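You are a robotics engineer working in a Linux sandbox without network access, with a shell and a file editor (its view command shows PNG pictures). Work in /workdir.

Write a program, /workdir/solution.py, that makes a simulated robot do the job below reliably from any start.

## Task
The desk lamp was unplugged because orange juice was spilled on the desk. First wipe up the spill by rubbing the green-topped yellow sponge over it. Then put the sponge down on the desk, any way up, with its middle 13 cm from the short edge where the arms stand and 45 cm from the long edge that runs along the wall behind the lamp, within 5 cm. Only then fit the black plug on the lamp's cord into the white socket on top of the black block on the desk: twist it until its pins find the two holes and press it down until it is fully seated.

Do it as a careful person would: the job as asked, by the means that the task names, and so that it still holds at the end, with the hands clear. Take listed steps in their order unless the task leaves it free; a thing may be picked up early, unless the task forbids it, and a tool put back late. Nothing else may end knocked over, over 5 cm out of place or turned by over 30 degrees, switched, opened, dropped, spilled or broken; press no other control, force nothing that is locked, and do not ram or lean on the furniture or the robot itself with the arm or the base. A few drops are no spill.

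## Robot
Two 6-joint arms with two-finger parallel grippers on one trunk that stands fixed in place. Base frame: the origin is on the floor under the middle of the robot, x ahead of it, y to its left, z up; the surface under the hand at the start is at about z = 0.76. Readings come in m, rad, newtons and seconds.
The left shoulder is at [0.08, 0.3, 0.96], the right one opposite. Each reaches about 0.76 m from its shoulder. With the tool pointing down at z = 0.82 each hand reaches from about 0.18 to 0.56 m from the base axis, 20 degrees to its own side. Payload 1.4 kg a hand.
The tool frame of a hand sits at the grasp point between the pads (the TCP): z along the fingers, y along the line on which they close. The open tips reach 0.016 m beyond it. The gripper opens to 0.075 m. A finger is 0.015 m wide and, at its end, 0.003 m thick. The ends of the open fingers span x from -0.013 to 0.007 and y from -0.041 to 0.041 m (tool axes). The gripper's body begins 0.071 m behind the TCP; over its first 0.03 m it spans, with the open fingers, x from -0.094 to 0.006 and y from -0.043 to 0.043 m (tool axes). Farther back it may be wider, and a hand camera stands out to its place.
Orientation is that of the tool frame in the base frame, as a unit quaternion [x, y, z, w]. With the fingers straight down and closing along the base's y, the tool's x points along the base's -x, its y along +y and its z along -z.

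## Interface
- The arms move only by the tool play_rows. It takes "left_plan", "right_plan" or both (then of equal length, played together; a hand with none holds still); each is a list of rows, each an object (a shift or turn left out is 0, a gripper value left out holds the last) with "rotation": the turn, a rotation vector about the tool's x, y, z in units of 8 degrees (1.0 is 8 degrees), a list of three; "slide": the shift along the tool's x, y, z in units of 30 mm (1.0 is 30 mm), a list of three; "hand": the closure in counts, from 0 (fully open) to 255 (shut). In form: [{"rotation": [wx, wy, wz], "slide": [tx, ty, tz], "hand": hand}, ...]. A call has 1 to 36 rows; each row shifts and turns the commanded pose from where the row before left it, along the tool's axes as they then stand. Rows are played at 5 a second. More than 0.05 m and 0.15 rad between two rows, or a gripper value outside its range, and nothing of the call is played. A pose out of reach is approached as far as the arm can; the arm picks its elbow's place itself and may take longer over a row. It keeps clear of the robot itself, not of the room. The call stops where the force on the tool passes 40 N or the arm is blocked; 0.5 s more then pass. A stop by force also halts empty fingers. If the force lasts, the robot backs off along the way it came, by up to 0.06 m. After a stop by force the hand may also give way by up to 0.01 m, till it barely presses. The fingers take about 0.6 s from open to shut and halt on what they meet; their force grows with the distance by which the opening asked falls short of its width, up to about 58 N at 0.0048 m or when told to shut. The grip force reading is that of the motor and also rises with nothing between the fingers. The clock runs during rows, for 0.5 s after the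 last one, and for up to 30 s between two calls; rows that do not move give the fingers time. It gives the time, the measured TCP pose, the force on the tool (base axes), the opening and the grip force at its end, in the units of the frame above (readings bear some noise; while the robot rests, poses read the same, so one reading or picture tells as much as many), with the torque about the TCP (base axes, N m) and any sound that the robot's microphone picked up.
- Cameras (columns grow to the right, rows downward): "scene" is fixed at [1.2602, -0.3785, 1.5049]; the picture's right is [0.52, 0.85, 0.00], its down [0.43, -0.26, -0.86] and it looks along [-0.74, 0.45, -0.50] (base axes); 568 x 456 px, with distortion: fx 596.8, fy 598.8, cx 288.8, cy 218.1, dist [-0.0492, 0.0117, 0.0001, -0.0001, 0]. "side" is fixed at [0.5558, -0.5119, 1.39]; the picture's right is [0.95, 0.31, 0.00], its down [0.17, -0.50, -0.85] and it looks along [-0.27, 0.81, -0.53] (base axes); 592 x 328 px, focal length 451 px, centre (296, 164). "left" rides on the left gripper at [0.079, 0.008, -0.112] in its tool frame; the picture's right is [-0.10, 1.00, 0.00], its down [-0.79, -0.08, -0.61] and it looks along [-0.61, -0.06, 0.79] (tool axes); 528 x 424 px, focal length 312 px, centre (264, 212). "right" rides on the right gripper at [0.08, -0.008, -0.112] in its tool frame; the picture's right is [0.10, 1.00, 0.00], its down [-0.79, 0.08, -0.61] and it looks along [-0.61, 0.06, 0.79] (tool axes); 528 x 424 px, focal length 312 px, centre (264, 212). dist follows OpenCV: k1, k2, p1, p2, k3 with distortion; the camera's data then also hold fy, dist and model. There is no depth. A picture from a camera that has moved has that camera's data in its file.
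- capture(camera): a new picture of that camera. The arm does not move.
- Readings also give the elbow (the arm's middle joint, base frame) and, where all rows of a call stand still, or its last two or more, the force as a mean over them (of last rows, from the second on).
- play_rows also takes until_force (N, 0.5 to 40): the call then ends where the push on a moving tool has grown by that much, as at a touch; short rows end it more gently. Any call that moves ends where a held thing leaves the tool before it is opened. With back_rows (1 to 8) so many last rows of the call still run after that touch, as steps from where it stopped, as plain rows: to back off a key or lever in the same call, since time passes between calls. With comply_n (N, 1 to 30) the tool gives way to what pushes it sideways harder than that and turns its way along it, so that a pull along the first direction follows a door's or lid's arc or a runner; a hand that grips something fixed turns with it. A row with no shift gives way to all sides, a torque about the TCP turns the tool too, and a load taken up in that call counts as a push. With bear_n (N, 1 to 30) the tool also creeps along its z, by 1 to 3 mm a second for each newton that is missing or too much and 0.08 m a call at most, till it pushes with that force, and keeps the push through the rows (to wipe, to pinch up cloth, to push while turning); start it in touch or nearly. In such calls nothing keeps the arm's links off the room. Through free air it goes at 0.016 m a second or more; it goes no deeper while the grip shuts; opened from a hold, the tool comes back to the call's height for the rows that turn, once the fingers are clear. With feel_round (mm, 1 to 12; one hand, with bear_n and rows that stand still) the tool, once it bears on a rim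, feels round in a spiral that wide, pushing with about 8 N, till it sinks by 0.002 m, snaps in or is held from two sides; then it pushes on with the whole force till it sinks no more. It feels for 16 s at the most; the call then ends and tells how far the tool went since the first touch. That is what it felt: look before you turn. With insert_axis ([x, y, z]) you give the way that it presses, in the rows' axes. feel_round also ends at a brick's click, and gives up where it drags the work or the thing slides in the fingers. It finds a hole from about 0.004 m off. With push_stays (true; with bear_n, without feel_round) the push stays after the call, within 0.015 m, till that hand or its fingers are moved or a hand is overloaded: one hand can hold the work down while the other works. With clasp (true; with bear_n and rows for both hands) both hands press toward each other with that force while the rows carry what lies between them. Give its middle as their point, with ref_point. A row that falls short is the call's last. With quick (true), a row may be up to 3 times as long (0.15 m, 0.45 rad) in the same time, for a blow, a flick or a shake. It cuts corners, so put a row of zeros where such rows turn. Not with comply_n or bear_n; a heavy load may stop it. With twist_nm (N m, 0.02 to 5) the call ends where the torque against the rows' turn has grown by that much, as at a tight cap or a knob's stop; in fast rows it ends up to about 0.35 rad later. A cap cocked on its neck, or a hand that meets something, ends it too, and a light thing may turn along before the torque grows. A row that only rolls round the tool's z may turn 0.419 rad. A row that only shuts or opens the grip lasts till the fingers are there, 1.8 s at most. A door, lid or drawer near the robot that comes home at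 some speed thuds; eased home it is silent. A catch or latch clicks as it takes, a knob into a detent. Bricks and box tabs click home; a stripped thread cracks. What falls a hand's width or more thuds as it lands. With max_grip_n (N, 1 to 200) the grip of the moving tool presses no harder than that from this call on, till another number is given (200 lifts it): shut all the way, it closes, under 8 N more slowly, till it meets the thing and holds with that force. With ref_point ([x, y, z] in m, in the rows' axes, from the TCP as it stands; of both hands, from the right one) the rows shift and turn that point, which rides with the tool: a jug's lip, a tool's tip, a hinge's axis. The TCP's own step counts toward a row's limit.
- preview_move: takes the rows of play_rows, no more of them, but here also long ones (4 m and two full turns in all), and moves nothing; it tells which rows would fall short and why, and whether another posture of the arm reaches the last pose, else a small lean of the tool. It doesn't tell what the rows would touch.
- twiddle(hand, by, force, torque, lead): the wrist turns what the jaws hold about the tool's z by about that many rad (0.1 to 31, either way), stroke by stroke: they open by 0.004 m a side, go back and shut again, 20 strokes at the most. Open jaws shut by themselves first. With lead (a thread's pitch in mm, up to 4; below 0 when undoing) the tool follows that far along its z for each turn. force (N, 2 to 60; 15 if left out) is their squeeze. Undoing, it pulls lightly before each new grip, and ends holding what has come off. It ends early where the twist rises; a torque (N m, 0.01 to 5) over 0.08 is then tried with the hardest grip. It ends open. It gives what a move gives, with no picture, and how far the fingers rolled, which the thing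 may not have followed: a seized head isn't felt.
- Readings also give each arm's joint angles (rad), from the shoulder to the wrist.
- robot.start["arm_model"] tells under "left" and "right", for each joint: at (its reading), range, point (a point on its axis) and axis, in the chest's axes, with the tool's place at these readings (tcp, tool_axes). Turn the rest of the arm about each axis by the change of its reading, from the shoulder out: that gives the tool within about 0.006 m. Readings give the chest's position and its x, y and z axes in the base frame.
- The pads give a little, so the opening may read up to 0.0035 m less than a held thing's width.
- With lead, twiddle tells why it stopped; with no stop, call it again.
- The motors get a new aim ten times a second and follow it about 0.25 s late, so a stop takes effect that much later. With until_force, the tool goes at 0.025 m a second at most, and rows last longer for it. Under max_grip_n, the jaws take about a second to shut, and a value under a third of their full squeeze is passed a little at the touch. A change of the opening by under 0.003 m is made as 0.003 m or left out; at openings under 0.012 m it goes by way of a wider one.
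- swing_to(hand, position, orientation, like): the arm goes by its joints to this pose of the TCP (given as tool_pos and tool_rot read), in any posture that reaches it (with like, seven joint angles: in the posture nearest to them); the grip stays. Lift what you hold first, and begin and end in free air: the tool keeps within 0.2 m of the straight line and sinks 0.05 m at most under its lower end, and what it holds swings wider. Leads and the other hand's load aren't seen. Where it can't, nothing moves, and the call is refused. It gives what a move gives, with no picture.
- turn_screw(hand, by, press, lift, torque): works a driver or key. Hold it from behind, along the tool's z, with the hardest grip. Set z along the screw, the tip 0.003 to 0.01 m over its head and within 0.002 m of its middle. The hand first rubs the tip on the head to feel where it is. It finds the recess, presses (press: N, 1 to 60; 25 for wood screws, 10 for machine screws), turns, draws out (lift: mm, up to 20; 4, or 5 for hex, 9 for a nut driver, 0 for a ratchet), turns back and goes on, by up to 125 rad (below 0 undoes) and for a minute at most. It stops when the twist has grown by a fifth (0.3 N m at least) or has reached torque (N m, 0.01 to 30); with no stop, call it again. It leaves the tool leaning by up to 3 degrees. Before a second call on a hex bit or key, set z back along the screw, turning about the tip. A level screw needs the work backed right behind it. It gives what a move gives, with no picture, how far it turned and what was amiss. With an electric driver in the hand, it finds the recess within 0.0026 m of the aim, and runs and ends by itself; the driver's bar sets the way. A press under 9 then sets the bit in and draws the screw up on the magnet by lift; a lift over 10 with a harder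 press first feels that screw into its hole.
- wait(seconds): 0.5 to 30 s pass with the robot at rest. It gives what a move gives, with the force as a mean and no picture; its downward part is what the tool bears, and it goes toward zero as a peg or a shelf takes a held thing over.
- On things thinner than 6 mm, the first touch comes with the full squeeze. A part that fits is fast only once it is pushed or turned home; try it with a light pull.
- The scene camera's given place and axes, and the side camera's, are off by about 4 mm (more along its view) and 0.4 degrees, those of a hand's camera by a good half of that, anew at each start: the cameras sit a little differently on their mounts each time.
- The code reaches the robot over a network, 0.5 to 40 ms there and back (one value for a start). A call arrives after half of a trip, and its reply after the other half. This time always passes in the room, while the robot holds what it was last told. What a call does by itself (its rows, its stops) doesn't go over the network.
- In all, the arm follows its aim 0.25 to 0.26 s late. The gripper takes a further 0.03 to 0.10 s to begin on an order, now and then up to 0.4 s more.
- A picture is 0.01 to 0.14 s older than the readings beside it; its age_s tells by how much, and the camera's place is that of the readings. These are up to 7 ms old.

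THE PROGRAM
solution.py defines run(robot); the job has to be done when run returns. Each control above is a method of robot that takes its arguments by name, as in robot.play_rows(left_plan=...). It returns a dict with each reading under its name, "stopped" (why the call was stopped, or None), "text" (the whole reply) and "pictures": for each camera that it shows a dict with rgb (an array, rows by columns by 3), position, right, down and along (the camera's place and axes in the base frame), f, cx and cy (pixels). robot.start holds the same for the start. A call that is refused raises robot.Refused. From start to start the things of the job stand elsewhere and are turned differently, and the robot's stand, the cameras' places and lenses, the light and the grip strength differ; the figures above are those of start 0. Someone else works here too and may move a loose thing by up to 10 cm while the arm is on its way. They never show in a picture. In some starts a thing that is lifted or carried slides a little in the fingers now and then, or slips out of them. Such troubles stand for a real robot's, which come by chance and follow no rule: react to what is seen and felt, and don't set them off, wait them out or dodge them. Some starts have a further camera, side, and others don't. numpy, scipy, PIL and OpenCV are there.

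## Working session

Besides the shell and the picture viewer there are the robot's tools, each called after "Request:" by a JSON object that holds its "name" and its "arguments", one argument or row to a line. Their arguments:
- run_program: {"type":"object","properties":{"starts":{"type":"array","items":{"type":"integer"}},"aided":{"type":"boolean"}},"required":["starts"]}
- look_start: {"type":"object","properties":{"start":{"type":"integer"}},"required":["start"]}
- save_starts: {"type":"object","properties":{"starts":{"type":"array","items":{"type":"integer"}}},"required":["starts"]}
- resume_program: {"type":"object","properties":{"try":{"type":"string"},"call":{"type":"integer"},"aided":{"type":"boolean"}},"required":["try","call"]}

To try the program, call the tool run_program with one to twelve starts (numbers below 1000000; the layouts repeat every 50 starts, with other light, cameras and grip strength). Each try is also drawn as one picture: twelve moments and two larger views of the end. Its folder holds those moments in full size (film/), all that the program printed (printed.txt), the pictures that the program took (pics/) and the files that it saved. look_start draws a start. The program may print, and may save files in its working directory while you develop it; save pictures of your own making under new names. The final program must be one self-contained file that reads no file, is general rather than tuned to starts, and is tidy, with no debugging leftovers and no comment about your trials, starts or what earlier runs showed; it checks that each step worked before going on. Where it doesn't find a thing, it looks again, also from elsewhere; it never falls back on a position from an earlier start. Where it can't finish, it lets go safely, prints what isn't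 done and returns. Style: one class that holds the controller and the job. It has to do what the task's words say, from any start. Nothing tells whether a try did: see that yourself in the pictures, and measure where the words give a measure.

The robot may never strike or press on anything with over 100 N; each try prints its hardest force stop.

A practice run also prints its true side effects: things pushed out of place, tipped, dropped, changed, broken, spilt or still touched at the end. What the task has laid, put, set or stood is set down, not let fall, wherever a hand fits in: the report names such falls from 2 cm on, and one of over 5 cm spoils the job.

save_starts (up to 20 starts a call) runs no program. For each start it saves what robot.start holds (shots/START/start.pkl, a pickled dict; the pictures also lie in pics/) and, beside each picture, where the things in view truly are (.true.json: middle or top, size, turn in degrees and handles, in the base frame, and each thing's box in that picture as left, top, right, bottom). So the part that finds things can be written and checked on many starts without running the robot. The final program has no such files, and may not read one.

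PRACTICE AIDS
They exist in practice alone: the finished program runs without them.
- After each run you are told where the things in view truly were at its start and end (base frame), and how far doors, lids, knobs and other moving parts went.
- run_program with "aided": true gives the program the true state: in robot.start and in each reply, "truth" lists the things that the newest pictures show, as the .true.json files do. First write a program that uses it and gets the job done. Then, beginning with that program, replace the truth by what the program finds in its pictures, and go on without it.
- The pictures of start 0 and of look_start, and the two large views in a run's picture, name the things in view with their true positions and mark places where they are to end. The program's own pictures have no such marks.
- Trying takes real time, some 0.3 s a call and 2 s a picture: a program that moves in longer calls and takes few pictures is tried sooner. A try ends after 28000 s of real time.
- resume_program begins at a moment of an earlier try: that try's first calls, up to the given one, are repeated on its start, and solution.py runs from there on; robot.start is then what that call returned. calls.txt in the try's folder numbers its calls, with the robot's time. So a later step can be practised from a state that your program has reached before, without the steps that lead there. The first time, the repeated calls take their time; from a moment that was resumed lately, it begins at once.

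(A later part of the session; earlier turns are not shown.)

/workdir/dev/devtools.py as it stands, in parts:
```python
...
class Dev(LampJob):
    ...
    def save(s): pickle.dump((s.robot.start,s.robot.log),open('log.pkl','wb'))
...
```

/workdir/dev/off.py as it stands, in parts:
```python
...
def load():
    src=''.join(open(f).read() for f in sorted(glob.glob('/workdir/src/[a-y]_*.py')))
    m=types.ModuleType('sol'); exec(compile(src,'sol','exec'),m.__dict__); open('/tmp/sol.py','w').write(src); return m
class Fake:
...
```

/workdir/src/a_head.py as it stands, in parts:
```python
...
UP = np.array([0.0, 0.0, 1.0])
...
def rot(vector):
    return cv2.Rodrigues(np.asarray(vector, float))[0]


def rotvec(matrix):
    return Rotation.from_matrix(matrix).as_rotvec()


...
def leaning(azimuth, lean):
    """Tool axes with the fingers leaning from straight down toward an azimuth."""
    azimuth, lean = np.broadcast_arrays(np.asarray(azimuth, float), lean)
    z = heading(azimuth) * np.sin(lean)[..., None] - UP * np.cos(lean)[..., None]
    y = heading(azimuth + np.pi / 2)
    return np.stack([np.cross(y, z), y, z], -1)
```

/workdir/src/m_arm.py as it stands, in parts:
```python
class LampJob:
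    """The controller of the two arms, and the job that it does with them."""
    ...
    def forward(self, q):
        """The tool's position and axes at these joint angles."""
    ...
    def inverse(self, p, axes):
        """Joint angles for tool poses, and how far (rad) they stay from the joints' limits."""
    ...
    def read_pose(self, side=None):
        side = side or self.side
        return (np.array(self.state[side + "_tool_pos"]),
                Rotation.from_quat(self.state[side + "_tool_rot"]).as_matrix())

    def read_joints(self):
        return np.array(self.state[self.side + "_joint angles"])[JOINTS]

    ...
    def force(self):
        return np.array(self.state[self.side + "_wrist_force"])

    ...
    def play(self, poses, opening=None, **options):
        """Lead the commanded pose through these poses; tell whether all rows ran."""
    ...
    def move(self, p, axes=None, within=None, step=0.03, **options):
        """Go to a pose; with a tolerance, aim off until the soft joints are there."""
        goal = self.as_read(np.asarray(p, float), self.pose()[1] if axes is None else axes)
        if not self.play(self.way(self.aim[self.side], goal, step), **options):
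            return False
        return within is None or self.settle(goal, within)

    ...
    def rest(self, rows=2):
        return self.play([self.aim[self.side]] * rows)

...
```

```bash
cd /workdir && cat src/o_room.py src/p_sponge.py src/q_plan.py src/r_plug.py
```

```text
    # -------------------------------------------------------------------- room

    def desk_axes(self):
        """Along the desk away from the arms, and across it toward the wall."""
        return heading(self.desk_azimuth), heading(self.desk_azimuth + np.pi / 2)

    def fixed_views(self):
        return [view for name, view in self.first_views.items() if name not in SIDES]

    def find_corner(self):
        """Measure where the desk's short edge meets the long edge by the wall."""
        along, across = self.desk_axes()
        origin = np.r_[self.socket[:2], DESK_Z]
        beside = np.r_[np.linspace(-0.28, -0.09, 35), np.linspace(0.11, 0.22, 25)]
        for target in (origin - 0.3 * along - 0.3 * across, origin - 0.3 * along, origin - 0.15 * along):
            self.look_from(target, 0, 0, 0.99)
            views = self.views + self.fixed_views()
            long = edge_distance(views, origin, across, np.outer(beside, along), (0.04, 0.3))
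            short = edge_distance(views, origin, -along, np.outer(np.linspace(-0.5, 0.03, 60), across), (0.1, 0.6))
            if long and short:
                self.corner = origin + long * across - short * along
                return
        raise GiveUp("the desk's edges were not found")

    def map_desk(self):
        """Keep how far each place on the desk is from bulky things other than the socket and the sponge."""
        along, across = self.desk_axes()
        points = level_grid(self.corner + 0.35 * (along - across) + 0.005 * UP, 0.35, 0.005, self.desk_azimuth)
        bulky = bulky_things(self.views + self.fixed_views(), points) & (self.block_distance(points) > 0.05)
        bulky &= box_distance(points, self.sponge.middle, self.sponge.yaw, SPONGE_SIZE / 2) > 0.04
        self.bulky = 0.005 * cv2.distanceTransform((~bulky).astype(np.uint8), cv2.DIST_L2, 3)

    def block_distance(self, points):
        rise = (SOCKET_Z - DESK_Z) * UP
        return np.minimum(box_distance(points, self.socket - rise, self.desk_azimuth, rise + [PLATE_HALF, PLATE_HALF, 0]),
                          box_distance(points, self.socket - 1.16 * rise, self.desk_azimuth, rise + [BLOCK_HALF, BLOCK_HALF, 0]))

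    def room_distance(self, points, sponge=True):
        """How far points are from the wall and from what stands on the desk, the plug aside."""
        along, across = self.desk_axes()
        cells = np.clip(np.rint(np.stack([(points - self.corner) @ along, (points - self.corner) @ across + 0.7]) / 0.005), 0, 140)
        beside = self.bulky[tuple(cells.astype(int))]
        distances = [np.hypot(beside, np.maximum(points[..., 2] - DESK_Z - BULKY_HEIGHT, 0)), self.block_distance(points),
                     WALL_BEHIND_SOCKET - (points - self.socket) @ across]
        if sponge:
            distances.append(box_distance(points, self.sponge.middle, self.sponge.yaw, SPONGE_SIZE / 2))
        return np.min(distances, 0)

    @staticmethod
    def hand_balls(p, axes, opening, load):
        """The centres and radii of balls that cover the fingers, what they hold, and the hand at these poses."""
        finger = FINGER_BALLS + [0.0, opening / 2, 0.0, 0.0]
        balls = np.vstack([finger, finger * [1, -1, 1, 1]] + [load] * (load is not None) + [HAND_BALLS])
        return np.asarray(p)[..., None, :] + balls[:, :3] @ np.swapaxes(axes, -1, -2), balls[:, 3]

    def clearance(self, p, axes, opening, sponge=True, plug=False, load=None):
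        """How far the hand stays from the room; its fingers may come down to the desk."""
        centres, radii = self.hand_balls(p, axes, opening, load)
        distance = self.room_distance(centres, sponge)
        above = centres[..., 2] - DESK_Z + 0.008 * (np.arange(len(radii)) < 2 * len(FINGER_BALLS))
        if plug and self.plug is not None:
            distance = np.minimum(distance, box_distance(centres, np.r_[self.plug[:2], DESK_Z], 0.0, [0.025, 0.025, 0.09]))
        return (np.minimum(distance, above) - radii).min(-1)

    # -------------------------------------------------------- sponge and spill

    def find_sponge(self, guess):
        """Look for the sponge where it was last thought to be, then wherever the other cameras show it."""
        for attempt, swing in enumerate((0, -40, 30, 0, -40, 30)):
            view = self.look_from([guess[0], guess[1], DESK_Z], swing, 0, 0.99 if attempt % 3 == 0 else 0.96)
            sponge = view and fit_sponge(view, guess, 0.13)
            if sponge:
                self.sponge = sponge
                return view
            views = [self.look_fixed(name) for name in self.first_views if name not in SIDES]
            guess = sponge_candidates(views + [view] * (view is not None))[attempt // 4][0]
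        raise GiveUp("the sponge was not found")

    def look_fixed(self, name):
        return make_view(self.robot.capture(camera=name)["pictures"][name], self.gains[name])

    def sponge_goal(self):
        along, across = self.desk_axes()
        return self.corner + GOAL_FROM_SHORT_EDGE * along - GOAL_FROM_LONG_EDGE * across + UP * SPONGE_SIZE[2] / 2

    def best_azimuth(self, places, lean, near):
        """The azimuth in which the hand, holding the sponge, best reaches all of these places, and its merit."""
        azimuths = self.radial(places[0]) + np.radians(np.arange(-90, 91, 10))
        axes = leaning(azimuths, lean)[:, None]
        merit = np.minimum(self.margin(places, axes) / 0.25, self.clearance(places, axes, 0.05, False, True) / 0.015)
        merit = np.minimum(merit.min(1), 1.0) - 0.05 * abs(wrap(azimuths - near)) - 0.1 * abs(azimuths - azimuths[9])
        return azimuths[merit.argmax()], merit.max()

    def plan_sponge(self, errands):
        """The pose in which to take the sponge by its long sides so that the hand also reaches these places."""
        plans = []
        for flip, lean, shift in product((0.0, np.pi), np.radians(np.arange(0, 51, 5)), (0.0, 0.012)):
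            azimuth = self.sponge.yaw + flip
            axes = leaning(azimuth, lean)
            offset = UP * (0.016 * np.cos(lean) - 0.005) - heading(azimuth) * (0.01 * np.sin(lean) + shift)
            way = self.sponge.middle + offset + np.outer([0.0, 0.07], UP)
            merits = [self.margin(way, axes).min() / 0.2, self.clearance(way, axes, FULL_OPENING, False, True).min() / 0.012]
            for place in errands:
                nearer = np.r_[place[:2], way[0, 2]] - heading(self.radial(place)) * (0.01 * np.sin(lean) + shift)
                merits.append(self.best_azimuth(nearer[None], lean, self.radial(place))[1])
            plans.append((min(*merits, 1.0) + 0.2 * min(merits[0], 1.0) - 0.15 * abs(lean - 0.45) - 8 * shift, flip, lean, offset))
        _, flip, lean, offset = max(plans, key=lambda plan: plan[0])
        return Record(azimuth=self.sponge.yaw + flip, lean=lean, offset=offset)

    def take_sponge(self, errands):
        """Pick the sponge up; tell how it sits in the hand."""
        for attempt in range(6):
            if attempt:
                self.find_sponge(self.sponge.middle)
            plan = self.plan_sponge(errands)
            axes = leaning(plan.azimuth, plan.lean)
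            self.travel(self.sponge.middle + plan.offset + 0.07 * UP, axes, opening=FULL_OPENING, within=0.004)
            seen = fit_sponge(self.look(), self.sponge.middle, 0.05)
            if seen is None or np.linalg.norm(seen.middle - self.sponge.middle) > 0.02:
                continue
            turn = wrap(seen.yaw - plan.azimuth, np.pi)
            self.sponge, axes = seen, rot(UP * turn) @ axes
            p = seen.middle + rot(UP * turn) @ plan.offset
            if self.creep(p + 0.036 * UP, axes, 0.002) and self.creep(p, axes, 0.003):
                self.grip(0.0, max_grip_n=SPONGE_GRIP)
                if 0.02 < self.opening() < 0.064:
                    p, axes = self.pose()
                    return Record(lean=plan.lean, opening=self.opening(), middle=axes.T @ (seen.middle - p))
            self.let_go()
        raise GiveUp("the sponge could not be picked up")

    def holding(self, hold):
        return abs(self.opening() - hold.opening) < 0.01

    def wipe(self, hold, juice):
        """Rub the sponge to and fro over the juice; tell whether it stayed in the hand."""
        middle = np.r_[(juice.min(0) + juice.max(0))[:2] / 2, DESK_Z + SPONGE_SIZE[2] / 2]
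        around = middle + 0.03 * heading(np.arange(4) * np.pi / 2)
        azimuth, _ = self.best_azimuth(around, hold.lean, azimuth_of(self.pose()[1][:, 1]) - np.pi / 2)
        axes, frame = leaning(azimuth, hold.lean), rot(UP * azimuth)
        local = (juice - middle) @ frame
        low, high = local.min(0), local.max(0)
        length = max((high[0] - low[0]) / 2 - 0.02, 0.012)
        lanes = (low[0] + high[0]) / 2 + np.array([-length, length])
        stops = [middle + frame @ [lane, side, 0.0] - axes @ hold.middle
                 for lane in lanes for side in (low[1], high[1], low[1])]
        return stops, axes

    # ------------------------------------------------------ planning for the plug

    def pick_merit(self, plug, grasps):
        """For each grasp, how well the hand can take the plug so; 1 is with room to spare, below 0 it cannot."""
        p, axes = tool_at(plug.face, plug.axes, grasps)
        before = p - APPROACH * axes[..., 2]
        way = np.stack([p, before, before + 0.04 * UP])
        merit = np.minimum(self.margin(np.stack([p, before, p + 0.04 * UP]), axes).min(0) / 0.18, 1.0)
        for opening in np.unique(grasps.opening):
            same = (grasps.opening == opening) & (merit > -1)
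            merit[same] = np.minimum(merit[same], self.clearance(way[:, same], axes[same], opening).min(0) / 0.01)
        return merit - np.minimum(cord_pinch(p, axes, plug.cord) / 0.025, 0.8)

    def socket_axes(self, flip):
        return rot(UP * (self.desk_azimuth + flip * np.pi))

    def socket_merit(self, grasps, depth):
        """For each grasp, how well the hand can bring the pins so deep into the socket, and which way round."""
        merits = []
        for flip in (0, 1):
            p, axes = tool_at(self.socket + (PIN_LENGTH - depth) * UP, self.socket_axes(flip), grasps)
            reach = self.margin(np.stack([p, p + 0.035 * UP]), axes).min(0) / 0.18
            room = self.clearance(p, axes, 0.036) + 0.006 * ~grasps.neck
            aside = abs(wrap(azimuth_of(axes[..., 1]) - np.pi / 2 - self.radial(self.socket)))
            merits.append(np.minimum(np.minimum(reach, room / 0.006), 1.0) - 0.08 * aside)
        return np.max(merits, 0), np.argmax(merits, 0)

    def plan_plug(self, plug, grasps, fitting):
        """The best of these grasps both for taking the plug and for fitting it, and its merit."""
        taking = self.pick_merit(plug, grasps)
        merit = (np.minimum(taking, fitting) + 0.1 * (taking + fitting - 2)
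                 - 0.25 * abs(grasps.lean - 0.9) - 0.1 * ~grasps.neck)
        return merit.argmax(), merit.max()

    def plan_shift(self, plug, grasps, fitting):
        """How to put the plug down elsewhere and turned so that it can be taken better from there."""
        along, across = self.desk_axes()
        holds = plug_grasps(range(30, 91, 15), range(-100, 111, 10), 10)
        taking = self.pick_merit(plug, holds)
        keep = np.argsort(-taking)[:150]
        holds, taking = pick(holds, keep), taking[keep]
        places = [plug.face + PLUG_MIDDLE * plug.axes[:, 2]] + [
            self.socket - back * along - out * across for back, out in ((0.11, 0.11), (0.08, 0.15), (0.03, 0.15))]
        plans = []
        for place, turn in product(places, np.radians(np.arange(-120, 121, 15))):
            moved = turned_plug(plug, place, turn)
            if self.room_distance(place) > 0.02:
                both = np.minimum(taking, self.pick_merit(Record(**{**vars(moved), "cord": moved.face[None]}), holds))
                both -= 0.1 * abs(np.sin(holds.lean) - 0.8)
                after = self.plan_plug(moved, grasps, fitting)[1]
                merit = min(both.max() + 0.2, after + 0.3) + 0.3 * after - 0.12 * abs(turn) - 0.5 * np.linalg.norm(moved.face - plug.face)
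                plans.append(Record(merit=merit, after=after, ease=both.max(), grasp=pick(holds, both.argmax()), moved=moved, turn=turn))
        return max(plans, key=lambda plan: plan.merit)

    # --------------------------------------------------------- finding the plug

    def measure_plug(self, guess):
        """Picture a place from several sides and fit the plug that rests there; None if there is none."""
        views = []
        for swing, lean, height in ((-40, 20, 0.92), (40, 20, 0.92), (0, 45, 0.9), (-35, 50, 0.89), (35, 50, 0.89)):
            views += filter(None, [self.look_from(guess, swing, lean, height)])
            if len(views) < 2:
                continue
            points = level_grid([guess[0], guess[1], DESK_Z], 0.05, 0.003)
            guess = plug_candidates(views, points, self.room_distance(points + 0.02 * UP) > 0.01)[0][0]
            plug = max((fit_plug(views, *pose) for pose in search_plug(views, guess, 0.015)), key=lambda fit: fit.match)
            roll_plug(views, plug, lambda pins: -abs(pins[:, 2]))
            resting = abs(plug.face[2] - DESK_Z - rest_height(plug.axes)) < 0.008
            if len(views) >= 3 and (plug.match < 0.4 or plug.match > 0.55 and plug.sure > 0.4 and resting):
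                break
        if len(views) < 2 or plug.match < 0.47:
            return None
        plug.cord = trace_cord(views, plug)
        return plug

    def find_plug(self):
        along, across = self.desk_axes()
        points = level_grid(self.corner + 0.3 * (along - across), 0.29, 0.004, self.desk_azimuth)
        allowed = (self.room_distance(points + 0.02 * UP) > 0.012) & (np.linalg.norm(points - self.socket, axis=-1) < 0.36)
        for swing in (0, 35, -35):
            views = [self.look_from(self.socket - 0.05 * along - 0.14 * across, swing, 0, 0.99)]
            views = [*filter(None, views)] + [self.look_fixed(name) for name in self.first_views if name not in SIDES]
            for guess, _ in plug_candidates(views, points, allowed)[:2]:
                plug = self.measure_plug(guess)
                if plug:
                    self.plug = plug.face
                    return plug
        raise GiveUp("the plug was not found")

    def refit_plug(self, plug, span):
        """The plug's pose by one more picture from close by, or None if it is no longer there."""
        view = self.look()
        shifts = [np.zeros(3)] + [span * sign * view.axes[:, k] for k in (0, 1) for sign in (-1, 1)]
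        fit = max((fit_plug([view], plug.face + shift, plug.axes, (0.002, 0.03)) for shift in shifts), key=lambda fit: fit.match)
        return Record(face=fit.face, axes=fit.axes, cord=plug.cord, match=fit.match) if fit.match > 0.35 else None

    def take_plug(self, plug, grasp):
        """Close the fingers on the plug; give its pose in the tool's frame, or None."""
        p, axes = tool_at(plug.face, plug.axes, grasp)
        self.travel(p - APPROACH * axes[:, 2], axes, opening=grasp.opening, within=0.003)
        for back, span in ((0.018, 0.003), (0.0, 0.002), (0.0, 0.001), (0.0, 0.001)):
            plug = self.refit_plug(plug, span)
            if plug is None:
                break
            p, axes = tool_at(plug.face, plug.axes, grasp)
            if np.linalg.norm(p - self.pose()[0]) < 0.0015:
                break
            if not self.creep(p - back * axes[:, 2], axes, 0.001 + back / 10):
                plug = None
                break
        if plug is not None:
            self.grip(0.0, max_grip_n=200)
            if abs(self.opening() - grasp.width) < 0.005:
                return Record(face=-grasp.p @ grasp.axes, axes=grasp.axes.T, opening=self.opening())
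        self.let_go(grasp.opening)
        return None

    @staticmethod
    def carrying(hold, face, axes):
        """Where the tool has to be for the plug that it holds to have this pose."""
        tool = axes @ hold.axes.T
        return face - tool @ hold.face, tool
```

```bash
cd /workdir && cat dev/devtools.py dev/e11.py dev/e12.py dev/off.py dev/build.sh dev/mont.py; ls runs | tail -8; for s in 4 5 39; do echo == $s; cat runs/024_start$s/printed.txt; cat runs/024_start$s/calls.txt | cut -c1-150; done
```

```text
import pickle, time
class Tap:
    """Records every reply, for offline replay."""
    def __init__(s,robot): s.robot=robot; s.start=robot.start; s.Refused=robot.Refused; s.log=[]; s.truth=robot.start.get('truth')
    def __getattr__(s,name):
        def call(**k):
            r=getattr(s.robot,name)(**k); s.log.append((name,k,r)); s.truth=r.get('truth') or s.truth; return r
        return call
class Dev(LampJob):
    def __init__(s,robot): super().__init__(Tap(robot))
    def show(s,tag='',what='lamp plug'):
        r=s.state; k=s.side; p,R=s.pose(); t=s.thing(what)
        print(tag,'t',r['time'],'p',np.round(p,4),'az %.0f lean %.0f'%(np.degrees(azimuth_of(R[:,1]))-90,np.degrees(np.arccos(-R[2,2]))),'F',r[k+'_wrist_force'],'w',r[k+'_grip_width'],r[k+'_grip_force'],(r['stopped'] or '')[:90],
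              [l for l in r['text'].split('\n') if not l.startswith(('left_','right','time','chest','stop','left j'))] or '', t and (t['centre'],t.get('yaw'),t.get('tilt')))
    def thing(s,n):
        for t in s.robot.truth or []:
            if t['name']==n: return t
    def save(s): pickle.dump((s.robot.start,s.robot.log),open('log.pkl','wb'))
    def mv(s,tag,*a,**k): r=s.move(*a,**k); s.show(tag); return r
def run(robot):
    d=Dev(robot)
    try:
        V=list(d.first_views.values()); sp=sponge_candidates(V)[0][0]
        C=[c for c,_ in socket_candidates(V) if np.linalg.norm(c-sp)<0.45]
        d.choose_arm(C[0]); d.find_socket(C); d.find_sponge(sp); d.find_corner(); d.map_desk()
        G=level_grid(np.r_[d.sponge.middle[:2],DESK_Z],0.2,0.002,d.desk_azimuth)
        J=find_juice(d.views[-2:]+d.fixed_views(),G,d.sponge,0.001); print('corner',d.corner,'juice',J.min(0),J.max(0))
        hold=d.take_sponge([J.mean(0),d.sponge_goal()]); d.show('took','sponge'); print(hold)
        stops,axes=d.wipe(hold,J)
        p,a=d.pose(); d.move(p+0.03*UP,a); d.show('lift','sponge')
        d.move(stops[0]+0.03*UP,axes); d.look(); d.show('over','sponge')
        for depth in (0.005,0.02):
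            d.move(stops[0]-depth*UP,axes,step=0.012); d.rest(); d.show('down','sponge')
            for q in stops[1:]:
                d.move(q-depth*UP,axes,step=0.015); d.show('wipe','sponge')
            d.look()
            d.move(stops[-1]+0.12*UP-0.08*d.desk_axes()[1],axes); d.look(); d.look_fixed('scene'); d.move(stops[0]+0.03*UP,axes)
    finally: d.save()
def prep(d):
    V=list(d.first_views.values()); sp=sponge_candidates(V)[0][0]
    C=[c for c,_ in socket_candidates(V) if np.linalg.norm(c-sp)<0.45]
    d.choose_arm(C[0]); d.find_socket(C); d.find_sponge(sp); d.find_corner(); d.map_desk()
def run(robot):
    d=Dev(robot)
    try:
        prep(d); plug=d.find_plug(); print('plug',plug.face.round(4),plug.match,plug.sure,len(plug.faces))
        G=plug_grasps(range(25,86,5),range(25,71,5),5); fit,flip=d.socket_merit(G,0.008); i,m=d.plan_plug(plug,G,fit); g=pick(G,i); print('plan',m,g.neck,np.degrees(g.lean))
        hold=d.take_plug(plug,g); d.show('took'); d.robot.log.append(('note',{'hold':vars(hold),'flip':flip[i]},d.state))
        A=d.socket_axes(flip[i]); p,R=d.carrying(hold,d.socket+0.034*UP,A)
        d.travel(p,R,height=p[2],load=PLUG_BALLS,step=0.02,within=0.002); d.look(); d.show('hover')
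        d.creep(p-0.009*UP,R,0.001); d.look(); d.show('low')
        d.creep(p-0.02*UP,R,0.1); d.look(); d.show('down')
    finally: d.save()
"""Offline helpers: build the class from src and wrap a fake robot."""
import pickle, glob, json, types, numpy as np, cv2, sys
def load():
    src=''.join(open(f).read() for f in sorted(glob.glob('/workdir/src/[a-y]_*.py')))
    m=types.ModuleType('sol'); exec(compile(src,'sol','exec'),m.__dict__); open('/tmp/sol.py','w').write(src); return m
class Fake:
    class Refused(Exception): pass
    def __init__(s,start): s.start=pickle.load(open(f'/workdir/shots/{start}/start.pkl','rb')) if isinstance(start,int) else start
def truth(s):
    T={}
    for c in ('scene','side','left','right'):
        try: t=json.load(open(f'/workdir/shots/{s}/pics/000_{c}.true.json'))['things']
        except OSError: continue
        for x in t: T.setdefault(x['name'],x)
    return T
def replay(S,run,side=None,upto=None):
    """A job object with the hand views of a run (no calibration yet)."""
    start,log=pickle.load(open(f'/workdir/runs/{run}/log.pkl','rb'))
    f=Fake(start); d=S.LampJob(f); d.log=log
    for i,(name,k,r) in enumerate(log[:upto]):
        if name=='capture' and k['camera'] in ('left','right'):
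            d.side=k['camera']; f.capture=lambda camera,r=r:r; v=d.look(); v.truth={t['name']:t for t in r.get('truth',[])}; v.call=i+1
        elif name=='note': d.notes=getattr(d,'notes',[])+[(len(d.views),k)]
        elif name!='capture': d.state=r
    return d
def show(ims,n,sc=1,out='/tmp/m.png',gamma=1):
    ims=[cv2.resize(np.clip(255*(np.clip(i,0,255)/255.)**gamma,0,255).astype(np.uint8),None,fx=sc,fy=sc,interpolation=cv2.INTER_CUBIC if sc>1 else cv2.INTER_AREA) for i in ims]
    ims=[np.dstack([i]*3) if i.ndim==2 else i[...,::-1] for i in ims]
    H=max(i.shape[0] for i in ims); W=max(i.shape[1] for i in ims)
    ims=[cv2.copyMakeBorder(np.ascontiguousarray(i),0,H-i.shape[0],0,W-i.shape[1],0) for i in ims]
    while len(ims)%n: ims.append(np.zeros_like(ims[0]))
    cv2.imwrite(out,np.vstack([np.hstack(ims[k:k+n]) for k in range(0,len(ims),n)]))
RUNS=['021_start%d'%s for s in (0,1,2,4,7,8,9,10,12,13,18,20)]+['022_start%d'%s for s in (29,30,31,32,36,40,43,45)]
def job(S,run,marks=range(2,7)):
    """Replayed and calibrated job (calibration cached)."""
    import os
    d=replay(S,run)
    d.n=int(run.split('start')[1]); d.T={}
    for v in d.views:
        for k,t in v.truth.items(): d.T.setdefault(k,t)
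    f=f'/tmp/cal_{run}.pkl'
    if not os.path.exists(f):
        sock=np.array(d.T['desk socket']['centre']); sock[2]=S.SOCKET_Z; d.socket=sock; d.desk_azimuth=np.radians(d.T['desk socket']['yaw'])
        for i in marks:
            if d.mark_socket(d.views[i],d.socket,0.06): d.calibrate()
        pickle.dump((d.joint_error,d.camera_error,d.socket,d.desk_azimuth),open(f,'wb'))
    d.joint_error,d.camera_error,d.socket,d.desk_azimuth=pickle.load(open(f,'rb'))
    for v in d.views: d.place(v)
    return d
def true_plug(S,t,off=0):
    """Truth as (face, axes); the sign of a lying plug's tilt follows from the pins' direction table."""
    yaw,tilt=np.radians(t['yaw']),np.radians(t['tilt']); return np.array(t['centre'])+off,yaw,tilt
def draw_plug(S,v,face,axes,n=150,half=0.05,pins=True):
    c=face+0.01*axes[:,2]; x=S.project(v,c); r=half*v.focal[0]/np.linalg.norm(c-v.p)
    im=255*(S.sample(v.rgb,x-np.stack(np.meshgrid(np.linspace(-r,r,n),np.linspace(-r,r,n)),-1)).clip(0,255)/255)**0.7
    P=S.plug_contour(v,face,axes)[0]
    Q=np.array([face+axes@[k*S.PIN_OFFSET,0,-z] for k in (-1,1) for z in (0.008,0.013,0.019)])
    for pts,col in ((P,(0,255,0)),(Q,(0,160,255))):
        for u in np.rint(((x-S.project(v,pts))/r+1)/2*(n-1)).astype(int):
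            if 0<=u.min() and u.max()<n-1: im[u[1]:u[1]+1+(pts is Q),u[0]:u[0]+1+(pts is Q)]=col
    return im
#!/bin/bash
cd /workdir; cat src/[a-y]_*.py dev/devtools.py dev/$1.py > solution.py; python3 -m py_compile solution.py
import sys,cv2,numpy as np,os
# mont.py out cols scale files... ; hand pictures are turned upright
out=sys.argv[1]; n=int(sys.argv[2]); sc=float(sys.argv[3]); ims=[]
for f in sys.argv[4:]:
    im=cv2.imread(f); b=os.path.basename(f)
    if 'left' in b or 'right' in b: im=im[::-1,::-1].copy()
    im=(255*(im/255.)**0.8).astype(np.uint8)
    im=cv2.resize(im,None,fx=sc,fy=sc,interpolation=cv2.INTER_CUBIC if sc>1 else cv2.INTER_AREA)
    cv2.putText(im,b[:-4],(5,18),0,0.6,(0,255,255),2); ims.append(im)
H=max(i.shape[0] for i in ims); W=max(i.shape[1] for i in ims)
ims=[cv2.copyMakeBorder(i,0,H-i.shape[0],0,W-i.shape[1],0) for i in ims]
while len(ims)%n: ims.append(np.zeros_like(ims[0]))
cv2.imwrite(out,np.vstack([np.hstack(ims[k:k+n]) for k in range(0,len(ims),n)]))
022_start36
022_start40
022_start43
022_start45
023_start1
024_start39
024_start4
024_start5
== 4
plug [0.689  0.0749 0.778 ] 0.7681997 0.5033521656821294 3
plan 0.11222938744818667 True 50.0
took t 51.6 p [0.6529 0.1107 0.8888] az -44 lean 51 F [6.5, -2.3, -2.6] w 0.042 0.1   ([0.688, 0.031, 0.786], 142.0, 30)
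Traceback (most recent call last):
  File "solution.py", line 1302, in run
    hold=d.take_plug(plug,g); d.show('took'); d.robot.log.append(('note',{'hold':vars(hold),'flip':flip[i]},d.state))
                                                                                 ~~~~^^^^^^
TypeError: vars() argument must have __dict__ attribute
1 2.3 s play_rows
2 5.8 s play_rows
3 6.5 s play_rows
4 6.6 s capture
5 8.8 s play_rows
6 9.5 s play_rows
7 9.5 s capture
8 11.7 s play_rows
9 12.4 s play_rows
10 12.4 s capture
11 14.9 s play_rows
12 15.6 s play_rows
13 15.7 s capture
14 17.5 s play_rows
15 18.2 s play_rows
16 18.2 s capture
17 21.2 s play_rows
18 22.0 s play_rows
19 22.0 s capture
20 24.5 s play_rows
21 25.2 s play_rows
22 25.2 s capture
23 27.8 s play_rows
24 28.6 s play_rows
25 28.6 s capture
26 28.6 s capture
27 28.6 s capture
28 31.0 s play_rows
29 31.7 s play_rows
30 31.7 s capture
31 35.1 s play_rows
32 35.8 s play_rows
33 35.8 s capture
34 38.2 s play_rows
35 38.9 s play_rows
36 38.9 s capture
37 41.8 s play_rows
38 42.5 s play_rows
39 43.2 s play_rows
40 43.2 s capture
41 44.2 s play_rows
42 44.9 s play_rows
43 45.6 s play_rows
44 46.4 s play_rows
45 47.1 s play_rows
46 47.9 s play_rows
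47 47.9 s capture
48 48.7 s play_rows
49 49.6 s play_rows
50 50.7 s play_rows
51 51.6 s play_rows
== 5
plug [0.6042 0.1828 0.7775] 0.77034396 0.3994124502151304 5
plan 0.9269517529002118 True 50.0
took t 60.1 p [0.6002 0.1809 0.8157] az 54 lean 51 F [3.8, -2.0, 0.3] w 0.0241 59.9   ([0.604, 0.177, 0.79], 103.0, 1)
hover t 62.1 p [0.5946 0.2065 0.8681] az 39 lean 51 F [0.0, 0.3, 0.4] w 0.0 40.7 stopped in row 6 (left hand): the held thing left the tool; the commanded pose is now the   ([0.605, 0.161, 0.789], 119.0, 4)
low t 65.8 p [0.5744 0.3404 0.8653] az -39 lean 50 F [-4.8, -2.1, 0.3] w 0.0 40.9   ([0.605, 0.161, 0.789], 119.0, 4)
down t 66.6 p [0.5757 0.3411 0.8587] az -39 lean 50 F [-0.7, 0.0, 3.1] w 0.0 41.0   ([0.605, 0.161, 0.789], 119.0, 4)
1 3.0 s play_rows
2 5.6 s play_rows
3 6.3 s play_rows
4 6.3 s capture
5 8.6 s play_rows
6 9.3 s play_rows
7 9.3 s capture
8 11.5 s play_rows
9 12.2 s play_rows
10 12.2 s capture
11 15.2 s play_rows
12 15.9 s play_rows
13 15.9 s capture
14 18.3 s play_rows
15 19.1 s play_rows
16 19.1 s capture
17 22.2 s play_rows
18 23.0 s play_rows
19 23.0 s capture
20 25.6 s play_rows
21 26.3 s play_rows
22 26.3 s capture
23 29.1 s play_rows
24 29.8 s play_rows
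25 29.9 s capture
26 29.9 s capture
27 29.9 s capture
28 32.1 s play_rows
29 32.8 s play_rows
30 32.9 s capture
31 36.2 s play_rows
32 36.9 s play_rows
33 37.0 s capture
34 39.6 s play_rows
35 40.3 s play_rows
36 40.3 s capture
37 42.8 s play_rows
38 43.6 s play_rows
39 43.6 s capture
40 47.2 s play_rows
41 48.0 s play_rows
42 48.0 s capture
43 51.0 s play_rows
44 51.8 s play_rows
45 52.5 s play_rows
46 53.2 s play_rows
47 54.0 s play_rows
48 54.7 s play_rows
49 54.7 s capture
50 55.7 s play_rows
51 55.7 s capture
52 56.7 s play_rows
53 57.4 s play_rows
54 58.1 s play_rows
55 58.9 s play_rows
56 58.9 s capture
57 60.1 s play_rows
58 62.1 s play_rows
59 62.1 s capture
60 65.1 s play_rows
61 65.8 s play_rows
62 65.8 s capture
63 66.6 s play_rows
64 66.6 s capture
== 39
plug [0.4684 0.2703 0.776 ] 0.8049558 0.8187065290592934 3
plan 0.884305279283352 True 50.0
took t 66.5 p [0.4664 0.234  0.7869] az -89 lean 43 F [1.6, -2.0, 11.2] w 0.0238 56.7   ([0.471, 0.261, 0.778], -1.0, 90)
hover t 72.0 p [0.5277 0.3842 0.8737] az -60 lean 50 F [-6.1, -3.9, -0.4] w 0.0238 57.0   ([0.534, 0.376, 0.845], -3.0, 2)
low t 76.5 p [0.5272 0.384  0.8666] az -60 lean 50 F [-3.6, -3.0, -0.8] w 0.0238 57.4   ([0.533, 0.375, 0.838], -3.0, 2)
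down t 77.2 p [0.5306 0.3857 0.863 ] az -60 lean 50 F [-0.8, 0.0, 2.8] w 0.0238 57.0   ([0.537, 0.377, 0.835], -3.0, 3)
1 2.5 s play_rows
2 5.2 s play_rows
3 6.0 s play_rows
4 6.0 s capture
5 8.2 s play_rows
6 9.0 s play_rows
7 9.0 s capture
8 11.4 s play_rows
9 12.1 s play_rows
10 12.1 s capture
11 15.1 s play_rows
12 15.8 s play_rows
13 15.8 s capture
14 18.4 s play_rows
15 19.1 s play_rows
16 19.1 s capture
17 22.3 s play_rows
18 23.0 s play_rows
19 23.0 s capture
20 25.5 s play_rows
21 26.3 s play_rows
22 26.3 s capture
23 29.1 s play_rows
24 29.8 s play_rows
25 29.9 s capture
26 29.9 s capture
27 29.9 s capture
28 32.1 s play_rows
29 32.9 s play_rows
30 32.9 s capture
31 36.2 s play_rows
32 37.0 s play_rows
33 37.0 s capture
34 39.6 s play_rows
35 40.4 s play_rows
36 40.4 s capture
37 45.3 s play_rows
38 46.0 s play_rows
39 46.0 s capture
40 47.0 s play_rows
41 47.8 s play_rows
42 48.5 s play_rows
43 49.4 s play_rows
44 49.5 s capture
45 50.5 s play_rows
46 51.2 s play_rows
47 51.9 s play_rows
48 52.7 s play_rows
49 53.4 s play_rows
50 54.1 s play_rows
51 54.9 s play_rows
52 54.9 s capture
53 55.7 s play_rows
54 56.5 s play_rows
55 57.2 s play_rows
56 57.9 s play_rows
57 58.7 s play_rows
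58 59.4 s play_rows
59 60.1 s play_rows
60 60.2 s capture
61 61.0 s play_rows
62 61.7 s play_rows
63 62.4 s play_rows
64 63.2 s play_rows
65 63.9 s play_rows
66 64.6 s play_rows
67 65.4 s play_rows
68 66.5 s play_rows
69 71.3 s play_rows
70 72.0 s play_rows
71 72.0 s capture
72 72.8 s play_rows
73 73.5 s play_rows
74 74.3 s play_rows
75 75.0 s play_rows
76 75.7 s play_rows
77 76.5 s play_rows
78 76.5 s capture
79 77.2 s play_rows
80 77.3 s capture
```

```bash
cd /workdir && ls runs/024_start4/pics | tail -8; ls runs/024_start5/pics | tail -8;  ls runs/024_start39/pics | tail -16; python3 dev/mont.py /tmp/m.png 3 1 $(ls runs/024_start4/pics/*left.png | tail -3) $(ls runs/024_start39/pics/*left.png | tail -3)
```

```text
038_left.json
038_left.png
041_left.json
041_left.png
046_left.json
046_left.png
054_left.json
054_left.png
065_left.json
065_left.png
068_left.json
068_left.png
072_left.json
072_left.png
074_left.json
074_left.png
041_left.json
041_left.png
045_left.json
045_left.png
050_left.json
050_left.png
059_left.json
059_left.png
068_left.json
068_left.png
082_left.json
082_left.png
089_left.json
089_left.png
092_left.json
092_left.png
```

View /tmp/m.png

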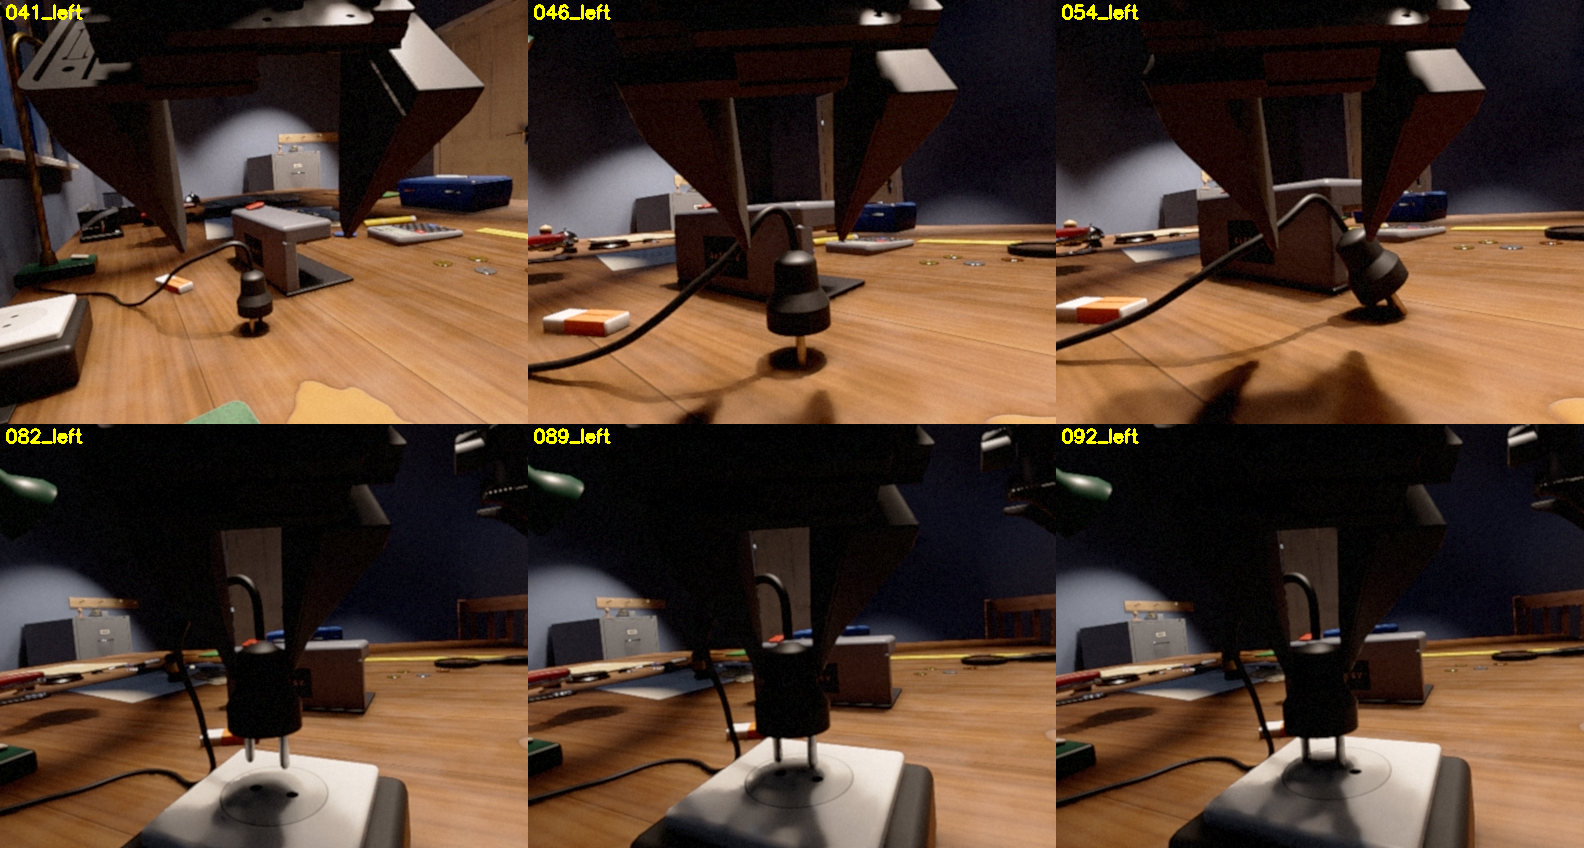

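```bash
cd /workdir && cat > /tmp/t20.py <<'E'
import sys; sys.path.insert(0,'/workdir/dev')
from off import *
S=load()
def table(run):
    start,log=pickle.load(open(f'/workdir/runs/{run}/log.pkl','rb'))
    d=S.LampJob(Fake(start)); out=[]
    for i,(name,k,r) in enumerate(log):
        if name!='play_rows': continue
        side='left' if 'left_plan' in k else 'right'; d.side=side
        p,a=d.aim[side]; q0=d.read_joints()
        for row in k[side+'_plan']:
            p=p+a@np.array(row['slide'])*0.03; a=a@S.rot(np.array(row['rotation'])*np.radians(8))
        d.state=r; d.aim[side]=(p,a)
        if r['stopped'] or 'out of reach' in r['text']: d.aim[side]=d.read_pose(); continue
        q=d.read_joints(); qc=d.inverse(p,a)[0]; qr=d.inverse(*d.read_pose())[0]
        out.append((i+1,side,len(k[side+'_plan']),q,qc-qr,q-q0,d.read_pose()[0]-p,qr-q,d.force()))
    return out
if __name__=='__main__':
    np.set_printoptions(precision=1,suppress=True,linewidth=200,floatmode='fixed')
    for t in table('024_start39')[-36:]:
        print(t[0],t[2],'lead',t[4]*1000,'dq',t[5]*1000,'miss',t[6]*1000,'F',t[8])
    print(t[7]*1000)
E
python3 /tmp/t20.py
```

```text
38 1 lead [  1.5   6.3  12.8 -10.2   9.5 -13.3] dq [  0.0   0.0  28.0 -14.0   5.0 -14.0] miss [ 1.6 -1.8  3.4] F [0.4 0.1 1.6]
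40 2 lead [ -4.8   6.2  16.7 -14.2   9.3 -18.8] dq [-28.0  19.0  40.0 -98.0  11.0 -51.0] miss [ 1.7 -4.7  4.0] F [ 1.0 -1.0  1.9]
41 1 lead [ -4.2   6.5   1.2  -2.8   9.7 -12.4] dq [ -7.0  -2.0  17.0 -14.0   0.0  -8.0] miss [-0.6 -3.0  1.2] F [ 0.8 -2.0  0.6]
42 1 lead [ -3.8   7.2 -12.2   5.9   9.5  -4.7] dq [0.0 0.0 0.0 3.0 0.0 0.0] miss [-2.6 -1.4 -0.8] F [-3.3  1.7  0.7]
43 1 lead [-2.1  6.4 -4.4 -2.6  8.7 -4.5] dq [  0.0   2.0 -19.0  16.0   2.0   3.0] miss [-1.6 -1.2  0.6] F [-7.1  4.6  2.5]
45 2 lead [ -7.5  20.6   5.4 -10.0   5.8  -5.7] dq [-28.0   5.0   5.0 -52.0  -2.0 -26.0] miss [ 2.2 -5.3  8.1] F [-0.6 -1.7  3.4]
46 1 lead [-12.8  35.4  12.9 -13.0   3.3  -1.0] dq [ 0.0  0.0  2.0 -4.0  0.0 -5.0] miss [ 6.3 -9.5 15.2] F [ 0.9 -3.3  7.3]
47 1 lead [-17.1  44.3  20.9 -19.5   0.5   0.8] dq [ 0.0  2.0 -2.0  2.0  0.0  0.0] miss [  9.2 -12.5  20.3] F [-4.6 -1.0  9.9]
48 1 lead [-19.9  55.7  26.3 -22.7   2.3   3.9] dq [-1.0  0.0  0.0 -2.0 -4.0  0.0] miss [ 12.2 -15.4  25.2] F [-0.4 -4.8 10.6]
49 1 lead [-20.2  62.6  17.8  -9.6   1.5  10.4] dq [ 0.0  2.0 -3.0  5.0  0.0  0.0] miss [ 13.1 -15.7  26.0] F [-1.5 -2.0 11.1]
50 1 lead [-19.3  62.9  18.6 -12.7   3.2   8.5] dq [  0.0   7.0 -14.0  23.0   0.0   9.0] miss [ 12.8 -15.4  26.1] F [-4.0  0.0 11.8]
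51 1 lead [-18.7  64.2  17.9 -12.3   4.7   8.3] dq [ 0.0  0.0  0.0 -2.0  0.0  0.0] miss [ 12.8 -15.3  26.2] F [-3.2 -0.2 10.4]
53 1 lead [-14.8  63.5   3.7   4.0   1.6  11.2] dq [ 0.0  2.0 -2.0  9.0  0.0  8.0] miss [ 11.4 -12.5  23.5] F [-4.6  1.9  9.5]
54 1 lead [-16.4  63.2  22.2 -15.8  -2.3   5.7] dq [ 0.0  0.0  0.0 -3.0  0.0  0.0] miss [ 13.9 -14.1  27.5] F [-1.8 -1.2 12.0]
55 1 lead [-15.7  62.8  22.9 -17.7  -3.7   4.7] dq [ 0.0  0.0  0.0  3.0 -1.0  0.0] miss [ 13.8 -13.7  27.7] F [-3.0 -0.1  9.5]
56 1 lead [-15.5  60.1  26.4 -20.8  -6.0   1.2] dq [ 0.0  0.0  0.0 -2.0  0.0  0.0] miss [ 13.9 -13.4  27.7] F [-2.8 -0.8 10.8]
57 1 lead [-15.2  59.1  27.4 -19.7  -7.3   1.0] dq [ 0.0  0.0  0.0 -1.0  0.0 -2.0] miss [ 14.3 -13.4  27.6] F [-0.1 -3.3 11.9]
58 1 lead [-14.9  57.8  28.9 -19.4  -8.9   0.1] dq [0.0 0.0 0.0 0.0 0.0 0.0] miss [ 14.7 -13.3  27.5] F [-0.5 -2.6 12.7]
59 1 lead [-15.1  56.8  29.8 -19.2 -10.4  -1.3] dq [0.0 0.0 0.0 0.0 0.0 0.0] miss [ 14.8 -13.3  27.4] F [-0.8 -1.3 11.6]
61 1 lead [-11.3  51.5  23.0 -13.8  -7.3  -8.2] dq [ 0.0  0.0  0.0  3.0  0.0 -3.0] miss [ 12.3 -10.9  23.8] F [-2.4  0.5  9.2]
62 1 lead [-11.1  55.3  37.5 -25.0  -4.9  -5.7] dq [  0.0  -6.0  10.0 -23.0   0.0 -12.0] miss [ 15.7 -12.8  27.5] F [ 2.5 -5.2 11.7]
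63 1 lead [-10.0  60.3  28.7 -10.7  -3.2  -2.6] dq [ 0.0 -3.0  6.0 -5.0  0.0  0.0] miss [ 16.1 -12.7  27.1] F [ 2.1 -3.4 11.5]
64 1 lead [-9.1 66.5 18.1  4.0 -1.1  2.3] dq [0.0 2.0 0.0 2.0 0.0 0.0] miss [ 16.4 -12.6  26.9] F [-1.1 -1.4 11.4]
65 1 lead [-8.9 66.1 21.4 -1.5  0.1  2.6] dq [  1.0   5.0 -13.0  17.0   1.0   3.0] miss [ 16.3 -12.6  27.3] F [-1.4 -1.0 11.2]
66 1 lead [-8.5 66.7 21.0 -1.8  1.6  3.7] dq [0.0 0.0 0.0 0.0 0.0 0.0] miss [ 16.2 -12.5  27.3] F [-1.6 -0.6 12.3]
67 1 lead [-8.1 67.2 21.0 -2.4  3.2  4.8] dq [0.0 0.0 0.0 0.0 0.0 0.0] miss [ 16.2 -12.5  27.3] F [-1.4 -1.3 11.4]
68 2 lead [-11.9  60.3  18.9 -12.4   1.2   4.1] dq [4.0 7.0 4.0 9.0 2.0 0.0] miss [ 12.9 -12.2  25.1] F [ 1.6 -2.0 11.2]
70 21 lead [ -1.0  20.0 -22.8   9.1 -10.1  -8.5] dq [ -887.0  -258.0  -117.0    79.0 -1586.0  -448.0] miss [-3.2 -0.3  2.0] F [-5.2 -4.6 -1.5]
71 1 lead [ -2.0  16.4 -20.4  10.1 -11.3 -10.9] dq [  0.0  26.0 -31.0  14.0  -9.0  -6.0] miss [-2.7 -0.4  1.0] F [-6.1 -3.9 -0.4]
73 1 lead [ -1.4  14.5   2.6  -8.8 -12.8  -9.8] dq [ -1.0   7.0   1.0 -14.0   0.0  -5.0] miss [-0.5  0.9  5.7] F [ 0.2 -0.5  1.6]
74 1 lead [ -1.8  13.5  -4.2  -4.3 -14.5  -8.8] dq [  1.0   0.0  30.0 -23.0   0.0   2.0] miss [-1.5  0.6  3.3] F [0.9 0.5 1.7]
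75 1 lead [ -1.5  11.6  -8.0  -2.0 -15.8  -7.1] dq [-1.0  0.0 -2.0  0.0  0.0  0.0] miss [-2.3  0.7  1.4] F [-1.8 -2.2 -0.3]
76 1 lead [ -1.2  10.3 -14.8  10.4 -12.2  -6.4] dq [ 0.0  0.0  2.0 -7.0 -4.0  0.0] miss [-1.6  0.5 -0.3] F [ 0.1 -0.4  0.2]
77 1 lead [ -2.4  10.4 -21.7  11.6 -10.9  -6.1] dq [ 1.0  0.0 -2.0 10.0  0.0  0.0] miss [-3.1 -0.8 -1.9] F [-4.0 -3.1 -0.5]
78 1 lead [ -2.1  10.3 -16.8   6.7  -8.8  -8.1] dq [  0.0   0.0 -10.0   9.0   0.0   0.0] miss [-2.7 -0.9 -0.6] F [-3.6 -3.0 -0.8]
80 1 lead [-1.5 16.7  4.4 -8.5 -7.3 -5.9] dq [ -1.0   5.0   5.0 -28.0  -1.0  -2.0] miss [0.7 0.6 7.7] F [-0.8  0.0  2.8]
[ 0.1  1.4 -1.5  1.4  1.5  0.2]
```

```bash
cd /workdir && cat > dev/e13.py <<'E'
def run(robot):
    np.set_printoptions(precision=1,suppress=True,linewidth=200,floatmode='fixed')
    d=Dev(robot); rng=np.random.default_rng(0)
    try:
        p=np.array([0.50,0.30,0.92]); R=leaning(np.radians(-30),np.radians(50))
        d.move(p,R); d.rest()
        def at(tag,goal):
            n=d.read_pose(); print(tag,'miss',(n[0]-goal)*1000,'tw',rotvec(n[1]@R.T)*1000,'lead',(d.inverse(*d.aim['left'])[0]-d.inverse(*n)[0])*1000)
        for k in list(range(1,11))+list(range(9,-3,-1)):
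            g=p-0.002*k*UP; d.play([(g,R)]); at('ramp %d'%k,g)
        for name,back in (('up15',np.array([0,0.006,0.015])),('upback',np.array([-0.012,0.006,0.015]))):
            for k in range(5):
                g=p+rng.uniform(-0.003,0.003,3); d.play([(g+back,R),(g+back,R),(g+back*0.6,R),(g+back*0.25,R),(g,R),(g,R)]); at(name,g)
        for k in range(6):
            g=p+rng.uniform(-0.003,0.003,3); q=d.inverse(g,R)[0]; a=np.array([0.012,0.02,-0.035,0.03,0.03,0.03])
            d.play([d.forward(q+a*s) for s in (1,1,-0.8,-0.8,0.62,0.62,-0.46,-0.46,0.3,0.3,-0.15,-0.15,0,0)]); at('dither',g)
    finally: d.save()
E
bash dev/build.sh e13
```

```text
(no output)
```

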